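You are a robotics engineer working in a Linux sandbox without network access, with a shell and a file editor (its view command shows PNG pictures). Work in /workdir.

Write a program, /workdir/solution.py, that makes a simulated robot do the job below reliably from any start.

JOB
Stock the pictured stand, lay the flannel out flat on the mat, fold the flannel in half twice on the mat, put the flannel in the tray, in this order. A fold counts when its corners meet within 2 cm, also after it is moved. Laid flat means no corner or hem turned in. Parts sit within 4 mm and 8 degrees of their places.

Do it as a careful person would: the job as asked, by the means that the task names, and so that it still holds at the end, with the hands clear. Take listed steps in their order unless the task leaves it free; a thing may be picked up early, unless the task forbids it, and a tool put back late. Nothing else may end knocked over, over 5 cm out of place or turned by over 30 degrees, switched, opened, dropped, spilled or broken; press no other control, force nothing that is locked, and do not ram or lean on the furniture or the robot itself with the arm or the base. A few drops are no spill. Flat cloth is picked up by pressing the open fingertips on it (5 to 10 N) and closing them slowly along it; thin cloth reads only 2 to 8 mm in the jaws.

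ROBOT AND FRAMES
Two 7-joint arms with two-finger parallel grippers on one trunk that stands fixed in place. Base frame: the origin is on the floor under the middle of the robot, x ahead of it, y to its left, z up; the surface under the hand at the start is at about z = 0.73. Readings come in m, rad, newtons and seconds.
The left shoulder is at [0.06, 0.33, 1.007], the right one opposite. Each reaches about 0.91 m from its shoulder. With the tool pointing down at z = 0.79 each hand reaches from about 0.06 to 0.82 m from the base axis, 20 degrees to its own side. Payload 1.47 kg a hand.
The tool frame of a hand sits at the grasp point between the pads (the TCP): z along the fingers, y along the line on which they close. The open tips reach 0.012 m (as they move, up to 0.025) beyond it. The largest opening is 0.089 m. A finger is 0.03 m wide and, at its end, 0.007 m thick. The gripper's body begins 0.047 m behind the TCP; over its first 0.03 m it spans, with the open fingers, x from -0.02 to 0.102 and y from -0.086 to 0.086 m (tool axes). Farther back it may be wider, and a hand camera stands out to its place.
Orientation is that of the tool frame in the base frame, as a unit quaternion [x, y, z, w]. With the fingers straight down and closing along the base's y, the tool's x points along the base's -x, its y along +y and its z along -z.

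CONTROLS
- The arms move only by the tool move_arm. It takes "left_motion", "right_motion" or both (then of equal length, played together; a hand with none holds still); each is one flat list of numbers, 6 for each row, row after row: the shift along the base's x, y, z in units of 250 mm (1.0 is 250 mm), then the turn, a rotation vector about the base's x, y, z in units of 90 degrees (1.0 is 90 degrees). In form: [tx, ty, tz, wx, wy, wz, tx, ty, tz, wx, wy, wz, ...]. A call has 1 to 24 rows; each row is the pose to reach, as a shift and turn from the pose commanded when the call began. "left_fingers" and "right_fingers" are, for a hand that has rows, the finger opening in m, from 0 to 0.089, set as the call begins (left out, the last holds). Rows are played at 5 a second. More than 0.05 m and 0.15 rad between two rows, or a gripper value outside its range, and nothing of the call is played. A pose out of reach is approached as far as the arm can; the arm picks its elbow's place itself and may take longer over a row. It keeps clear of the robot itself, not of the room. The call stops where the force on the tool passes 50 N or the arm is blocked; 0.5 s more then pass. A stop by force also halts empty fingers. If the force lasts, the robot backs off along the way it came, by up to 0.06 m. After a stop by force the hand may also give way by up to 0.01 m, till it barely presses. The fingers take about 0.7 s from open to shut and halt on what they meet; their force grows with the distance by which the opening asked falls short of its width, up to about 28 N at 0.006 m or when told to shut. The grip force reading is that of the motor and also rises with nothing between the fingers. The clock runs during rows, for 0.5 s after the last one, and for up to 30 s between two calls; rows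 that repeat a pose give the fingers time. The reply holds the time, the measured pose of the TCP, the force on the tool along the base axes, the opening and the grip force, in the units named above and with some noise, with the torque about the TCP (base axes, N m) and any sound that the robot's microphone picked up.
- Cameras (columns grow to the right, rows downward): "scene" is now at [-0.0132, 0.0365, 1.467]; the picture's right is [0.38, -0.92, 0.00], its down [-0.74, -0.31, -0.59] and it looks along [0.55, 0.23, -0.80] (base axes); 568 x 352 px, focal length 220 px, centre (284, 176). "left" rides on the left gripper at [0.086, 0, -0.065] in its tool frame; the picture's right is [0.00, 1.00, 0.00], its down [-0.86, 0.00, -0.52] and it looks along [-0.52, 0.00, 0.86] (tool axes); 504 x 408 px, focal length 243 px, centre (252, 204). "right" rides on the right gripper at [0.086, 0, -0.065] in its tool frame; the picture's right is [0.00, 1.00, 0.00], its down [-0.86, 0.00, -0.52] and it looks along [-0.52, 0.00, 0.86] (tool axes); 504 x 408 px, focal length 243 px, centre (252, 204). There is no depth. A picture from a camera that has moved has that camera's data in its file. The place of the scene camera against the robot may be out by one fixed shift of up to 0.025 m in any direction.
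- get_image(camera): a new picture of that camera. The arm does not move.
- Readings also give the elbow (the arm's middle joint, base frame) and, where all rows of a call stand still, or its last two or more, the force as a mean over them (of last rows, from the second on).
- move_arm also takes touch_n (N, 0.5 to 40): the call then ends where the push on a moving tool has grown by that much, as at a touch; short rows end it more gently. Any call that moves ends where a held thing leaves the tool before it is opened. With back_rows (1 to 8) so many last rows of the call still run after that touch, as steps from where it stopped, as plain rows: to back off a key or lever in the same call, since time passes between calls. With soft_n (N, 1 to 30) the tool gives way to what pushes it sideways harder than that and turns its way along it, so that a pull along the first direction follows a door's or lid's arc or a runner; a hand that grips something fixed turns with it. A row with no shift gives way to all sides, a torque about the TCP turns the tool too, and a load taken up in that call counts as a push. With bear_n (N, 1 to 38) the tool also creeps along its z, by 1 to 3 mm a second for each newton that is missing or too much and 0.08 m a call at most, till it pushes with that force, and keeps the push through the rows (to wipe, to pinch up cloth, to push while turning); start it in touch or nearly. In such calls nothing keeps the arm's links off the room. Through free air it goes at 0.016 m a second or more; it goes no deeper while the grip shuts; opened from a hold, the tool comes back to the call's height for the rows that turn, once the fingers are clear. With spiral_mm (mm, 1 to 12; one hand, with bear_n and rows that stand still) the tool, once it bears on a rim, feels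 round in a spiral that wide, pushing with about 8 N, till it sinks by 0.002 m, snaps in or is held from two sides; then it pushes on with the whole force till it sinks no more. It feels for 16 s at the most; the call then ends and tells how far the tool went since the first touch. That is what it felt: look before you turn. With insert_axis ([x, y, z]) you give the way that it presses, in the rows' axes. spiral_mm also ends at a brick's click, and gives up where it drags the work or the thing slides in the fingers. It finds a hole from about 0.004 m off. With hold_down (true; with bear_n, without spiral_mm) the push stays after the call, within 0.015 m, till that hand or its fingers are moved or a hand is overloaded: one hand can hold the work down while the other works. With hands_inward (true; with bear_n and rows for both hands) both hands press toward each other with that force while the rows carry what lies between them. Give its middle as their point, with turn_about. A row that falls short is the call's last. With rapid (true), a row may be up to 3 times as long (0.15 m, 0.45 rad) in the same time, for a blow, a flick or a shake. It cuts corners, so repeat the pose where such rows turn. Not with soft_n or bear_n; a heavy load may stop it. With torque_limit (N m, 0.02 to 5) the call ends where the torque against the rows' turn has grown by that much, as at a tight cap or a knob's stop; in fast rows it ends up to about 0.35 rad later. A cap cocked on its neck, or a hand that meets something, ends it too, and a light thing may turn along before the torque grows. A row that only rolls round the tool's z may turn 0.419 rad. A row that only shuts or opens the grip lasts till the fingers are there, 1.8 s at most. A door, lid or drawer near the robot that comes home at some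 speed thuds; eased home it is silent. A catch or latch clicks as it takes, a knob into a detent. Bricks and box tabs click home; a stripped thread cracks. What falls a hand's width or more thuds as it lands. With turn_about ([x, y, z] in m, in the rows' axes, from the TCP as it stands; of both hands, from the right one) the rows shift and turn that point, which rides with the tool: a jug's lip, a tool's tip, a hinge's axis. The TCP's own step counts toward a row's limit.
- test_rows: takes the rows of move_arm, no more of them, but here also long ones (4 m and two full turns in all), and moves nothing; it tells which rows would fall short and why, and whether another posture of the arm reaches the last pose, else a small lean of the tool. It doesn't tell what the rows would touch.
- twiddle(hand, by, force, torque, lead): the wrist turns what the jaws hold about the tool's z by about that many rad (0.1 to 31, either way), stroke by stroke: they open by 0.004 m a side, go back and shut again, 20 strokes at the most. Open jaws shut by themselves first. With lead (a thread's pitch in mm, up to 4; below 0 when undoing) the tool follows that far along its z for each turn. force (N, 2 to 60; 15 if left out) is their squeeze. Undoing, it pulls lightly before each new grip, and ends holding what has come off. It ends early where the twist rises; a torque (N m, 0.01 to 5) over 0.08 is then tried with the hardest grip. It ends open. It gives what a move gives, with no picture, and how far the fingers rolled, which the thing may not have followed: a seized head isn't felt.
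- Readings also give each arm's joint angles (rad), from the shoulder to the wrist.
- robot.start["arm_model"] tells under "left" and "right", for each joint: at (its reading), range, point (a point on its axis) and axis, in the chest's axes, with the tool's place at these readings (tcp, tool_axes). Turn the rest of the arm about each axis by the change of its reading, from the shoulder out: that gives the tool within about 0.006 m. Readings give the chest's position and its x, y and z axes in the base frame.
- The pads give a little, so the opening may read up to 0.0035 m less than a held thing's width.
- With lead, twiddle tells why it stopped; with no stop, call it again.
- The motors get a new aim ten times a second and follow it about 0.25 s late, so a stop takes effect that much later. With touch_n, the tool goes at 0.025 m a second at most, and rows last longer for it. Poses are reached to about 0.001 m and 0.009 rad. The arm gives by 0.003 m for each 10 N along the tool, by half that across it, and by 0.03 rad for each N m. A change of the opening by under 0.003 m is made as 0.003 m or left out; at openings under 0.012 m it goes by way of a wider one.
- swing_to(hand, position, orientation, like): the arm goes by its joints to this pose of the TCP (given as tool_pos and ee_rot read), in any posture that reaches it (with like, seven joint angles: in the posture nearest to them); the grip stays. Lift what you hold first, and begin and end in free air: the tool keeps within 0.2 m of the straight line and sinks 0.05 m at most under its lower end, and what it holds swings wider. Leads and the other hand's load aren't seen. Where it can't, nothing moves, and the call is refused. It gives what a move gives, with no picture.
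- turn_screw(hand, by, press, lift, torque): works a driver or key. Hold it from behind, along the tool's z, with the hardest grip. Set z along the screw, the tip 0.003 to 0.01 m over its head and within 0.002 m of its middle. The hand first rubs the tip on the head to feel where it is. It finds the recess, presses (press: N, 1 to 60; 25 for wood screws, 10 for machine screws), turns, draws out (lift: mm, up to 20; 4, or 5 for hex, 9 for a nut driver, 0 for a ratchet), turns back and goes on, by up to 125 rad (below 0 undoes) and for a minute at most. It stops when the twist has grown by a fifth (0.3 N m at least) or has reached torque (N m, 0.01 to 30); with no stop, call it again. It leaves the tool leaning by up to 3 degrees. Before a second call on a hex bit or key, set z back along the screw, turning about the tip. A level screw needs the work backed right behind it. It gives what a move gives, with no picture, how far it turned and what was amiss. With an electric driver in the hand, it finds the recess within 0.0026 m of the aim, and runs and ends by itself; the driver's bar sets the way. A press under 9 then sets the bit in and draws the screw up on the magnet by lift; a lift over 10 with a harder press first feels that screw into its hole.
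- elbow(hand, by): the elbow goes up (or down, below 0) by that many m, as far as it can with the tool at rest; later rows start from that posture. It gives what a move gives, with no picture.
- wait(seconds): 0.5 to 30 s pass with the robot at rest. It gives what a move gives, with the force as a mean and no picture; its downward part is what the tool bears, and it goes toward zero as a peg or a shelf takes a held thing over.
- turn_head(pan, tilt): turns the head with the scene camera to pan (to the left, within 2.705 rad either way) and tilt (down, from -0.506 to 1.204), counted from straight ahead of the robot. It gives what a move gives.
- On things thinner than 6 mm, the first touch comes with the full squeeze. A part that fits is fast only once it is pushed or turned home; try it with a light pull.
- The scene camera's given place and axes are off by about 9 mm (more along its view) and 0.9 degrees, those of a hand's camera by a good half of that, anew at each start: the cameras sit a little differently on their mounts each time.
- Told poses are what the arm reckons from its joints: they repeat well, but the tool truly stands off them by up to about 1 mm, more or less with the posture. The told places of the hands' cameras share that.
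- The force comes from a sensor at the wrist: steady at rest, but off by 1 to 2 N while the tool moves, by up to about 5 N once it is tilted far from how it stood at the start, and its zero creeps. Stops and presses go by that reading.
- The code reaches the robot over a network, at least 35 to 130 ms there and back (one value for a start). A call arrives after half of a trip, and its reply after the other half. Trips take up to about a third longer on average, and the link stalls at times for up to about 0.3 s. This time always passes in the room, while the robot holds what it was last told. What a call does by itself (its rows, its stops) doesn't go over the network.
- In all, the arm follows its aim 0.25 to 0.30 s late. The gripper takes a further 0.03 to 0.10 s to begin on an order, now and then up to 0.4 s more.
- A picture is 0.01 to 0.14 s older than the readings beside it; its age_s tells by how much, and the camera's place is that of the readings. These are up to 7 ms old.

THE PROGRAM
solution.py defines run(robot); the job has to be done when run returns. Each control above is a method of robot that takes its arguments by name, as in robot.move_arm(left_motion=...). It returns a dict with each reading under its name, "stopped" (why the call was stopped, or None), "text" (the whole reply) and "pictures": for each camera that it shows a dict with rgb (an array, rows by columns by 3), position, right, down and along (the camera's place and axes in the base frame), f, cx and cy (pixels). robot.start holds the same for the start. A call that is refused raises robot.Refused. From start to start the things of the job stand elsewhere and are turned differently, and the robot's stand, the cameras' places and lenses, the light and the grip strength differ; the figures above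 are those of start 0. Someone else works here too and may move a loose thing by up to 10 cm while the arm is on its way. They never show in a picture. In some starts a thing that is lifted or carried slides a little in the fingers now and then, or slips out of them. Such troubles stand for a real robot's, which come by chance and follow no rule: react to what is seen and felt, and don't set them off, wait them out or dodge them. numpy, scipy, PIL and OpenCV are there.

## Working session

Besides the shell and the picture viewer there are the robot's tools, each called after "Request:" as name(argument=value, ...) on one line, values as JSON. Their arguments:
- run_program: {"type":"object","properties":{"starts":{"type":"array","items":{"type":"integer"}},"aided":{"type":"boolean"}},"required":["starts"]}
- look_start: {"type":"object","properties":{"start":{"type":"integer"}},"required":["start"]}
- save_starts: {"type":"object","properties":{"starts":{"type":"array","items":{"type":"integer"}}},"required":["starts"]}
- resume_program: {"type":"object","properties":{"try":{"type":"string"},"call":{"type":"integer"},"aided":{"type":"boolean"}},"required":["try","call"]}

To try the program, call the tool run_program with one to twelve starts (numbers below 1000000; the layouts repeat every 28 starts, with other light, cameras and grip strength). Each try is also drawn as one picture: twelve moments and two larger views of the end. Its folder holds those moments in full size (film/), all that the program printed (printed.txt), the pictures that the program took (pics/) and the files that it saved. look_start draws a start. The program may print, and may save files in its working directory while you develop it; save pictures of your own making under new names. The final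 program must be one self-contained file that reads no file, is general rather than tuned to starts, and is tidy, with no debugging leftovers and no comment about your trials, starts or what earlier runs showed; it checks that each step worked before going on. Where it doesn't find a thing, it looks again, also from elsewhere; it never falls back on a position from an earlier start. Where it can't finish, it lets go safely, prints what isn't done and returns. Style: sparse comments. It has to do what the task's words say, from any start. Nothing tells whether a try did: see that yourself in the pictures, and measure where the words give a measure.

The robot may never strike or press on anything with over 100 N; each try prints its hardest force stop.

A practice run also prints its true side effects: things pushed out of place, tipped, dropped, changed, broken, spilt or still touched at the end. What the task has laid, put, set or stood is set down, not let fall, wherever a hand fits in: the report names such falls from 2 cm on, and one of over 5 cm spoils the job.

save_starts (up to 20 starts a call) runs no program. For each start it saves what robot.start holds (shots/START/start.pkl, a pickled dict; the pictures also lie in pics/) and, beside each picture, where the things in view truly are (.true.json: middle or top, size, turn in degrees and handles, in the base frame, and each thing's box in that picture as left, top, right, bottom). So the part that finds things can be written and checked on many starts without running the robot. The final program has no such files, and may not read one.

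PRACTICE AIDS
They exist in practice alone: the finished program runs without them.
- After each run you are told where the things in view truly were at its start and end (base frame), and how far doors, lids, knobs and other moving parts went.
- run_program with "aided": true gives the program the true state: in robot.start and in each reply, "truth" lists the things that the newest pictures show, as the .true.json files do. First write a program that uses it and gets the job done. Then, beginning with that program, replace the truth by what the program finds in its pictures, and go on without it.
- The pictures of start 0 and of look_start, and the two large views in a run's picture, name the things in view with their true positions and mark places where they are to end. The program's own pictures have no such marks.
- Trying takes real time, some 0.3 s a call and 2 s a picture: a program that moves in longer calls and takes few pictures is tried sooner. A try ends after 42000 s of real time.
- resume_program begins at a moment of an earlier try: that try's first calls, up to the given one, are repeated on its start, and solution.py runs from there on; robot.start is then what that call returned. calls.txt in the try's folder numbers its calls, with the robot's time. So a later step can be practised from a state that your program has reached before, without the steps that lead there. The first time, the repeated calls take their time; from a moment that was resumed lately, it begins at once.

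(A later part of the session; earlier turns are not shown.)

```bash
cd /workdir; cat dev/sub.py; cat dev/t_mock.py; ls runs | tail -30
```

```text
import os
def sub(f,a,b):
    f=os.path.join('/workdir',f); s=open(f).read(); assert s.count(a)==1,(f,a,s.count(a)); open(f,'w').write(s.replace(a,b))
"""Runs the cloth steps on a kinematic mock robot that draws a purple polygon."""
import sys; sys.path.insert(0,'/workdir/dev')
from t_plan import *
class Mock:
    class Refused(Exception): pass
    def __init__(s):
        s.p={'left':Pose((.36,.52,.95),-1.8),'right':Pose((.33,-.17,.95),-1.6)}; s.g={h:OPEN for h in HANDS}; s.t=0; s.poly=None; s.cloth=.0042; s.log=[]; s.start=s.state()
    def state(s,f=0):
        r={'t':s.t,'stopped':None,'text':'every row is in reach'}
        for h in HANDS:
            w=s.p[h].yaw-azimuth(h,s.p[h].p)+PI
            r.update({h+'_tool_pos':s.p[h].p,h+'_ee_rot':s.p[h].rot.as_quat(),h+'_wrist_force':[0,0,f],h+'_finger_gap':s.g[h],h+'_joint angles':[0,0,0,0,0,0,w if h=='left' else -w],h+'_elbow':SHOULDER[h]})
        return r
    def move_arm(s,**k):
        for h in HANDS:
            if h+'_motion' in k:
                rows=np.reshape(k[h+'_motion'],(-1,6)); assert len(rows)<=24
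                d=np.diff(np.vstack([np.zeros(6),rows]),axis=0); assert norm(d[:,:3]).max()*.25<=.0501,d
                s.p[h]=Pose.of(s.p[h].p+.25*rows[-1,:3],Rot.from_rotvec(rows[-1,3:]*PI/2)*s.p[h].rot,s.p[h].yaw+rows[-1,5]*PI/2); n=len(rows)
                if h+'_fingers' in k: s.g[h]=max(k[h+'_fingers'],s.cloth)
                s.log.append((h,s.p[h].point([0,0,.0255]).round(3),s.g[h]))
        s.t+=n*.2+.6
        return s.state(k.get('bear_n',0))
    def test_rows(s,**k): return s.state()
    def get_image(s,camera):
        P=s.p[camera]; ax=P.rot.as_matrix()@CAMERA_AXES
        pic=dict(rgb=np.full((408,504,3),90,np.uint8),position=P.point(CAMERA_MOUNT),right=ax[:,0],down=ax[:,1],along=ax[:,2],f=243,cx=252,cy=204)
        v=View(pic,np.zeros(6)); pl=v.on_plane(np.indices((408,504))[::-1].transpose(1,2,0),.732)[...,:2]
        m=np.all([(pl-a)@left_of(b-a)>0 for a,b in zip(s.poly,np.roll(s.poly,-1,0))],0); pic['rgb'][m]=(140,80,170)
        return {'pictures':{camera:pic}}
def folder_on(s):
    b=cleared(s); m=Mock(); b.rig=Rig(m); b.lowest=TABLE+.13; Clearer.find_tray=lambda self: self.bench[TRAY]
    return Folder(b),m
if __name__=='__main__':
    f,m=folder_on(int(sys.argv[1])); mat=f.bench[MAT].p[:2]; tray=f.bench[TRAY]
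    def go(name,poly,check=None):
        m.poly=poly; f.place=poly.mean(0); o=f.look(); t=m.t; c=time.time()
        ok=check and getattr(f,check)(o); r=getattr(f,name)(o); f.let_go(); builtins.print(name,ok,r,'%.0f s, %.1f cpu'%(m.t-t,time.time()-c))
    go('spread',Box(mat,0.1,.3,.25).box); go('draw',Box(mat-[0,.2],0.1,.2,.15).box)
    go('first_fold',Box(mat,0,.335,.335).box,'is_flat'); go('second_fold',Box(mat,0,.335,.17).box,'is_strip')
    go('even_out',Box(mat-[.05,.05],0,.17,.17).box,'is_packet'); go('stow',Box(mat-[.05,.05],0,.17,.17).box)
    go('spread',Box(tray.p[:2],tray_heading(tray),.17,.17).box,'is_stowed')
    for z,xy in ((.02,(.2,.1)),(.02,tray.p[:2]),(.3,(.4,.2))):
        f.rig.go('right',Pose.by_point(vec(xy,TABLE+z),-1.6),fingers=0); f.holding={'right':Pinch.across('right',vec(xy),vec(0,1),vec(1,0),HEM,0)}; m.log=[]; f.let_go(); builtins.print([l[1].tolist() for l in m.log if l[0]=='right'])
072_start506
072_start507
072_start511
072_start513
072_start515
072_start518
072_start519
072_start523
072_start526
072_start529
072_start531
073_start507
074_start507
075_start507
076_start507
077_start507
078_start533
078_start536
078_start537
078_start540
078_start541
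078_start544
078_start545
078_start546
078_start548
078_start551
078_start554
078_start557
079_start507
080_start507
```

```bash
cd /workdir && cat src/10_core.py src/28_bench.py
```

```text
"""Stocks the polishing stand, then spreads the flannel, folds it twice and lays it in the tray."""
import contextlib
import copy
import itertools
from collections import namedtuple
from functools import cached_property, lru_cache

import cv2
import numpy as np
from scipy import ndimage
from scipy.optimize import least_squares
from scipy.spatial import cKDTree
from scipy.spatial.transform import Rotation as Rot

PI = np.pi
UP = np.array([0.0, 0.0, 1.0])
TABLE = 0.73
BOARD_TOP = TABLE + 0.01
TRAY_FLOOR = TABLE + 0.004
SIDE = 0.335
OPEN = 0.089
HANDS = ("left", "right")
SHOULDER = {"left": np.array([0.06, 0.33, 1.007]), "right": np.array([0.06, -0.33, 1.007])}
CAMERA_MOUNT = np.array([0.086, 0.0, -0.065])
CAMERA_AXES = np.array([[0, 1, 0], [-0.855, 0, -0.519], [-0.519, 0, 0.855]]).T
POINTING_DOWN = Rot.from_quat([0, 1, 0, 0])


class Trouble(Exception):
    """A step could not be done."""


def vec(*parts):
    return np.hstack(parts).astype(float)


def norm(v):
    return np.linalg.norm(v, axis=-1)


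def unit(v):
    return np.asarray(v, float) / max(np.linalg.norm(v), 1e-9)


def heading(angle):
    return np.array([np.cos(angle), np.sin(angle)])


def angle_of(v):
    return np.arctan2(v[1], v[0])


def left_of(v):
    return np.array([-v[1], v[0]])


def wrap(angle, about=0.0, period=2 * PI):
    return (angle - about + period / 2) % period - period / 2 + about


def turned(yaw):
    return Rot.from_rotvec(yaw * UP)


def rises(values, low, high):
    return np.clip((values - low) / (high - low), 0, 1)


def grid(*axes):
    return np.array(list(itertools.product(*axes)), float)


# ---------------------------------------------------------------- the hands

def tip_reach(gap):
    """How far the fingertips stand beyond the TCP; they swing on an arc."""
    return float(np.interp(gap, [0, 0.02, 0.035, 0.05, 0.07, OPEN], [0.0255, 0.0257, 0.025, 0.0235, 0.019, 0.012]))


def finger_points(gap, side, reach):
    return np.vstack([grid((-0.015, 0, 0.015), side * (gap / 2 + vec(0, 0.007 + 0.45 * back)), [reach - back])
                      for back in np.linspace(0, reach + 0.047, 7)])


@lru_cache(maxsize=None)
def hand_points(gap, shut_to):
    """Points all over a hand whose fingers close from one opening to another."""
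    body = grid(np.linspace(-0.02, 0.02, 3), np.linspace(-0.086, 0.086, 9), (-0.047, -0.077))
    camera = grid(np.linspace(0.04, 0.102, 4), np.linspace(-0.03, 0.03, 4), (-0.047, -0.09))
    wrist = np.array([vec((0.052 if z < 0.2 else 0.06) * heading(a), -z) for a in np.arange(12) * PI / 6 for z in np.arange(0.09, 0.42, 0.04)])
    return np.vstack([body, camera, wrist] + [finger_points(gap, side, tip_reach(shut_to)) for side in (-1, 1)])


class Pose:
    """A tool pose: place, yaw (not wrapped) and lean (the level way in which the fingers point, in rad)."""

    def __init__(self, p, yaw, lean=(0.0, 0.0)):
        self.p, self.yaw, self.lean = np.array(p, float), float(yaw), np.array(lean, float)

    @staticmethod
    def of(p, rot, near_yaw):
        z = rot.apply(UP)
        lean = unit(z[:2]) * np.arctan2(norm(z[:2]), -z[2])
        x = (Pose.tilt(lean).inv() * rot).apply([1, 0, 0])
        return Pose(p, wrap(angle_of(-x), near_yaw), lean)

    @staticmethod
    def tilt(lean):
        return Rot.from_rotvec([lean[1], -lean[0], 0.0])

    @staticmethod
    def by_point(place, yaw, lean=(0.0, 0.0), point=(0.0, 0.0, 0.0255)):
        """The pose that brings a point of the tool (the shut fingertips, if none is named) to a place."""
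        pose = Pose(place, yaw, lean)
        return pose.moved(-pose.rot.apply(point))

    @cached_property
    def rot(self):
        return Pose.tilt(self.lean) * turned(self.yaw) * POINTING_DOWN

    def point(self, local):
        return self.p + self.rot.apply(local)

    def moved(self, shift):
        return Pose(self.p + shift, self.yaw, self.lean)

    def at_height(self, z):
        return Pose(vec(self.p[:2], z), self.yaw, self.lean)

    def backed(self, distance):
        return Pose(self.point(-distance * UP), self.yaw, self.lean)

    def toward(self, other, share):
        return Pose(self.p + share * (other.p - self.p), self.yaw + share * (other.yaw - self.yaw),
                    self.lean + share * (other.lean - self.lean))


def azimuth(hand, p):
    return angle_of(np.asarray(p)[:2] - SHOULDER[hand][:2])


def wrist_slack(hand, pose):
    """How far the last joint is from its end stop, in rad; the stop is where the camera faces the shoulder."""
    turn = pose.yaw - azimuth(hand, pose.point([0, 0, -0.25]))
    return min(-0.09 - turn, turn + 6.19)


def reach_slack(hand, pose):
    """How much farther the arm could stretch, in m."""
    axis = pose.rot.apply(UP)
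    flange = pose.p - 0.247 * axis - SHOULDER[hand]
    across = flange - axis * (flange @ axis)
    return 0.64 - norm(flange - 0.076 * unit(across))


def within_reach(hand, pose):
    return wrist_slack(hand, pose) > 0.3 and reach_slack(hand, pose) > 0.005


def other_hand(hand):
    return HANDS[hand == "left"]


def apart(first, second):
    """The room between the two hands at these poses."""
    a, b = (pose.point(hand_points(0.05, 0)) for pose in (first, second))
    return cKDTree(a).query(b)[0].min()


def viewpoint(target, height, yaw, slant=0.0):
    """The pose whose camera is height above the target and sees it clear of the fingers, slant off the plumb line."""
    ahead = heading(yaw)
    eye = vec(np.asarray(target)[:2] - ahead * height * np.tan(slant), TABLE + height)
    return Pose.by_point(eye, yaw, ahead * (slant - 0.3), CAMERA_MOUNT)


class Rig:
    """The robot, with the poses last commanded and the corrections of the hand cameras' mounts."""

    def __init__(self, robot):
        self.robot, self.now, self.sounds = robot, robot.start, ""
        self.aim = {hand: self.pose(hand) for hand in HANDS}
        self.mount = {hand: np.zeros(6) for hand in HANDS}

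    def pose(self, hand):
        p, wrist = np.array(self.now[hand + "_tool_pos"]), self.now[hand + "_joint angles"][6]
        near_yaw = azimuth(hand, p) - PI + (wrist if hand == "left" else -wrist)
        return Pose.of(p, Rot.from_quat(self.now[hand + "_ee_rot"]), near_yaw)

    def force(self, hand):
        return np.array(self.now.get(hand + "_mean force", self.now[hand + "_wrist_force"]))

    def gap(self, hand):
        return self.now[hand + "_finger_gap"]

    def bumped(self):
        return "leant on" in self.now["text"] or "was blocked" in self.now["text"]

    def rows(self, hand, poses):
        start = self.aim[hand]
        back = start.rot.inv()
        return [float(x) for q in poses for x in vec((q.p - start.p) / 0.25, (q.rot * back).as_rotvec() / (PI / 2))]

    def play(self, tracks, fingers=None, **options):
        """Plays a pose a row for each hand. Returns whether all rows ran to their end."""
        count = len(next(iter(tracks.values())))
        for first in range(0, count, 24):
            part = {hand: track[first:first + 24] for hand, track in tracks.items()}
            call = {hand + "_motion": self.rows(hand, poses) for hand, poses in part.items()}
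            if fingers is not None and first == 0:
                call.update({hand + "_fingers": float(np.clip(fingers, 0, OPEN)) for hand in part})
            self.now = self.robot.move_arm(**call, **options)
            self.sounds += "".join(text for text in self.now["text"].splitlines() if text.startswith("heard"))
            whole = not self.now["stopped"] and "out of reach" not in self.now["text"]
            for hand, poses in part.items():
                rested = len(poses) > 1 and poses[-1] is poses[-2] and norm(self.force(hand)) < 2.5
                self.aim[hand] = poses[-1] if whole and not options and not rested else self.pose(hand)
            if not whole:
                return False
        return True

    def tracks(self, routes, step, rest):
        """Cuts routes (waypoints for each hand, None to stay) into rows of at most step metres."""
        tracks = {hand: [self.aim[hand]] for hand in routes}
        for goals in zip(*routes.values()):
            legs = [(track[-1], goal or track[-1]) for track, goal in zip(tracks.values(), goals)]
            size = max(max(norm(b.p - a.p) / step, np.hypot(b.yaw - a.yaw, norm(b.lean - a.lean)) / 0.13) for a, b in legs)
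            count = max(1, int(np.ceil(size)))
            for track, (a, b) in zip(tracks.values(), legs):
                track += [a.toward(b, (k + 1) / count) for k in range(count)]
        return {hand: track[1:] + track[-1:] * rest for hand, track in tracks.items()}

    def move(self, routes, step=0.04, fingers=None, rest=0, **options):
        return self.play(self.tracks(routes, step, rest), fingers, **options)

    def go(self, hand, *route, **options):
        return self.move({hand: route}, **options)

    def stay(self, hands, rows=1, fingers=None, **options):
        hands = [hands] if isinstance(hands, str) else hands
        return self.play({hand: [self.aim[hand]] * rows for hand in hands}, fingers, **options)

    def settle(self, hand, pose, step=0.02):
        """Goes to a pose and works off what the arm misses it by."""
        for _ in range(3):
            if not self.go(hand, pose, step=step, rest=2):
                return False
            there = self.pose(hand)
            if norm(there.p - pose.p) < 0.0004 and (there.rot * pose.rot.inv()).magnitude() < 0.005:
                break
        return True

    def can_play(self, routes):
        """Asks the robot whether the arms could follow these routes."""
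        tracks = self.tracks(routes, 0.2, 0)
        count = len(next(iter(tracks.values())))
        picks = np.unique(np.linspace(0, count - 1, min(count, 24)).round().astype(int))
        reply = self.robot.test_rows(**{hand + "_motion": self.rows(hand, [track[k] for k in picks])
                                        for hand, track in tracks.items()})
        return "every row is in reach" in reply["text"]

    def swing(self, hand, pose):
        """Goes to a pose in free air by the joints, ending with the elbow up."""
        sign, bearing = (-1 if hand == "left" else 1), azimuth(hand, pose.p)
        like = [sign * bearing, 0.0, 0.0, 1.8, 0.0, 1.3, -sign * (pose.yaw - bearing + PI)]
        try:
            self.now = self.robot.swing_to(hand=hand, position=pose.p.tolist(), orientation=pose.rot.as_quat().tolist(),
                                           like=[float(angle) for angle in like])
        except self.robot.Refused:
            return False
        self.aim[hand] = pose
        return self.stay(hand, 2)

    def move_elbow(self, hand, by):
        with contextlib.suppress(self.robot.Refused):
            self.now = self.robot.elbow(hand=hand, by=by)
        dbg("elbow", hand, self.now[hand + "_elbow"], self.now[hand + "_joint angles"])

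    def raise_elbow(self, hand):
        """Gets an elbow that has sunk toward the other arm out of its way."""
        aside = left_of(heading(azimuth(hand, self.aim[hand].p))) @ (self.now[hand + "_elbow"] - SHOULDER[hand])[:2]
        if aside * np.sign(SHOULDER[hand][1]) < -0.05:
            self.move_elbow(hand, 0.1)

    def look(self, hand):
        picture = self.robot.get_image(camera=hand)["pictures"][hand]
        return View(picture, self.mount[hand], self.gap(hand))


# ---------------------------------------------------------------- the work bench

class Bench:
    """What is known to stand on the table, and moves that keep clear of it."""

    def __init__(self, rig):
        self.rig, self.things, self.bumps = rig, {}, 0
        self.wall, self.lowest = np.inf, TABLE

    def __getitem__(self, shape):
        return self.things[shape]

    def note(self, thing):
        self.things[thing.shape] = thing
        return thing

    def room(self, points, skip=(), floor=TABLE + 0.001):
        """How far points keep from all things but those skipped, beyond the berth that each needs."""
        rooms = [thing.distance(points).min() - shape.berth for shape, thing in self.things.items() if shape not in skip and shape is not MAT]
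        sill = 0.055 * (points[:, 2] > TABLE + 0.3)
        return min(rooms + [points[:, 2].min() - floor, self.wall - (points[:, 1] + sill).max()])

    def hand_room(self, pose, gap=OPEN, shut_to=None, **options):
        return self.room(pose.point(hand_points(round(gap, 3), round(gap if shut_to is None else shut_to, 3))), **options)

    def support(self, place):
        return BOARD_TOP if self[BOARD].inset(place)[0] > 0 else TRAY_FLOOR if self[TRAY].inset(place)[0] > 0 else TABLE

    def route(self, hand, goal, load=None):
        """The lowest clear way up, over and down to a goal; load is a held thing in the tool's frame."""
        start, gap, skip = self.rig.aim[hand], self.rig.gap(hand), [load.shape] if load else []
        points = np.vstack([hand_points(round(gap, 2), 0)] + ([load.hull()] if load else []))
        middle, other = start.toward(goal, 0.5), self.rig.aim[other_hand(hand)]
        inner = Pose(vec(0.38, np.clip(middle.p[1], -0.1, 0.55), 0), middle.yaw)
        aside = [Pose(pose.p + 0.14 * unit((pose.p - other.p) * [1, 1, 0]), pose.yaw) for pose in (start, goal)]
        berth = min(0.04, apart(start, other), apart(goal, other)) - 0.008
        for via in ([], [inner], aside):
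            for z in np.arange(max(TABLE + 0.04, self.lowest), TABLE + 0.3, 0.01):
                way = [pose.at_height(max(z, pose.p[2])) for pose in [start] + via + [goal]]
                steps = [a.toward(b, share) for a, b in zip(way, way[1:]) for share in np.linspace(0, 1, 9)]
                if all(self.room(pose.point(points), skip) > (0.006 if load else 0.015) for pose in steps):
                    if all(apart(pose, other) > berth for pose in steps):
                        return way + [goal]
                    break
        return [start.at_height(max(start.p[2], TABLE + 0.2)), goal.at_height(max(goal.p[2], TABLE + 0.2)), goal]

    def travel(self, hand, goal, load=None, fingers=None):
        """Takes a hand to a goal; where the arm's posture is in the way, it swings into a new one up in the air."""
        rig, route = self.rig, self.route(hand, goal, load)
        if not rig.can_play({hand: route}):
            inner = Pose(vec(0.4, np.clip(goal.p[1], -0.1, 0.55), TABLE + 0.2), goal.yaw)
            if not (self.rise(hand) and rig.swing(hand, inner) and rig.can_play({hand: self.route(hand, goal, load)})):
                return False
            route = self.route(hand, goal, load)
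        arrived = rig.go(hand, *route, step=0.03 if load else 0.045, fingers=fingers, rest=2)
        if not arrived and rig.bumped():
            self.back_off(hand)
        return arrived

    def rise(self, hand):
        """Lifts a hand into free air, straight up or else toward the middle of its reach. Returns whether it got there."""
        rig = self.rig
        for attempt in range(4):
            here = rig.aim[hand]
            out = heading(azimuth(hand, here.p)) * np.sign(0.45 - norm((here.p - SHOULDER[hand])[:2]))
            goals = [Pose(vec(here.p[:2] + shift * out, max(here.p[2], TABLE + 0.18)), here.yaw, upright * here.lean)
                     for shift, upright in grid((0, 0.05, 0.1), (1, 0))]
            rig.go(hand, next((goal for goal in goals if rig.can_play({hand: [goal]})), goals[3]), rest=1)
            dbg("rise", hand, rig.pose(hand).p - here.p, rig.now[hand + "_joint angles"])
            if rig.pose(hand).p[2] > TABLE + 0.15:
                return True
            rig.move_elbow(hand, 0.1 if attempt < 2 else -0.1)
        return False

    def back_off(self, hand):
        """Frees an arm that has met something: toward the open middle of the table and upright."""
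        self.bumps += 1
        here = self.rig.pose(hand)
        away = vec(0.05 * unit(vec(0.42, 0.25) - here.p[:2]), 0.01)
        self.rig.go(hand, Pose(here.p + away, here.yaw, here.lean / 2), step=0.01, rest=2)
        if self.bumps > 4:
            raise Trouble("an arm keeps meeting something")

    def park(self, hand):
        pose = Pose((0.36, 0.52, TABLE + 0.22), -1.8) if hand == "left" else Pose((0.33, -0.17, TABLE + 0.22), -1.6)
        if norm(self.rig.aim[hand].p - pose.p) > 0.02:
            self.travel(hand, pose)

    def unwind(self, hand):
        """Brings an arm whose shoulder has wound up back into its plain posture."""
        if abs(self.rig.now[hand + "_joint angles"][2]) > 1.1:
            pose = Pose((0.43, 0.38 if hand == "left" else -0.17, TABLE + 0.24), -1.7)
            dbg("unwind", hand, self.rig.now[hand + "_joint angles"])
            if self.travel(hand, pose):
                self.rig.swing(hand, pose)
            dbg("unwound", hand, self.rig.now[hand + "_joint angles"])

    def view_of(self, hand, target, height, yaw, slant):
        """A picture of a spot, from the wanted side or the nearest one that is free and in reach."""
        for turn, more in sorted(grid(np.arange(-3, 3.1, 0.3), (0, 0.2, 0.4)), key=lambda pair: abs(pair[0]) + 2 * pair[1]):
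            pose = viewpoint(target, height, yaw + turn, slant + more)
            if within_reach(hand, pose) and self.hand_room(pose) > 0.015 and self.travel(hand, pose, fingers=OPEN):
                break
        return self.rig.look(hand)

    def find(self, search, views, hand, place, sure=0.35):
        """Notes what a search of the pictures finds; while that is doubtful, the hand looks again from other sides."""
        for attempt in range(4):
            thing = search(views)
            if thing.score > sure:
                return self.note(thing)
            views = views + [self.view_of(hand, place + 0.07 * heading(2 * attempt + k), 0.4, -0.5 - attempt - k, 0.2) for k in (0, 1.5)]
        raise Trouble(f"the {thing.shape.name} was not found")

    def survey(self):
        """Looks round with both hands, calibrates their cameras and finds everything."""
        rig, pictures = self.rig, {hand: [] for hand in HANDS}
        tours = {"left": [((0.56, 0.56), -0.3, 0.25), ((0.36, 0.58), -0.3, 0.1), ((0.46, 0.6), -1.6, 0.15),
                          ((0.39, 0.58), -3.0, 0.2), ((0.46, 0.6), -4.4, 0.3)],
                 "right": [((0.58, 0.14), 0.15, 0.5), ((0.42, -0.04), -0.3, 0.2), ((0.42, -0.1), -1.6, 0.1),
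                           ((0.36, -0.05), -3.0, 0.2), ((0.44, 0.16), -4.4, 0.45)]}
        rig.move({hand: [rig.aim[hand].at_height(max(rig.aim[hand].p[2], TABLE + 0.28))] for hand in HANDS}, fingers=OPEN)
        for stops in zip(*tours.values()):
            rig.move({hand: [viewpoint(target, 0.37, yaw, slant)] for hand, (target, yaw, slant) in zip(tours, stops)}, rest=2)
            for hand in HANDS:
                pictures[hand].append(rig.look(hand).picture)
        rig.move({"left": [Pose((0.4, 0.56, 1.0), -3.0)], "right": [Pose((0.3, -0.22, 1.0), -3.0)]})
        views = {}
        for hand, middle in (("left", (0.45, 0.5)), ("right", (0.45, 0.0))):
            rig.mount[hand] = calibrate(pictures[hand], middle)
            views[hand] = [View(picture, rig.mount[hand]) for picture in pictures[hand]]
        both = views["left"] + views["right"]
        self.find(find_leaflet, both, "left", vec(0.55, 0.2), 0.2)
        self.find(find_mat, both, "left", vec(0.47, 0.2))
        for shape, hand, place, yaws in ((BOARD, "left", vec(0.45, 0.55), np.arange(-0.5, 0.5, 0.03)),
                                         (TRAY, "right", vec(0.45, -0.08), np.arange(0, PI / 2, 0.04))):
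            self.find(lambda seen: find_level(shape, seen, place, yaws), views[hand], hand, place)
        self.wall = find_wall(views["left"], self[BOARD])
        self.note(find_stand(views["left"], self[BOARD].p + [0.04, 0, 0], 0.66))
        for shape in PARTS:
            self.note(find_part(shape, views["left"], self[BOARD].p, 0.62))
```

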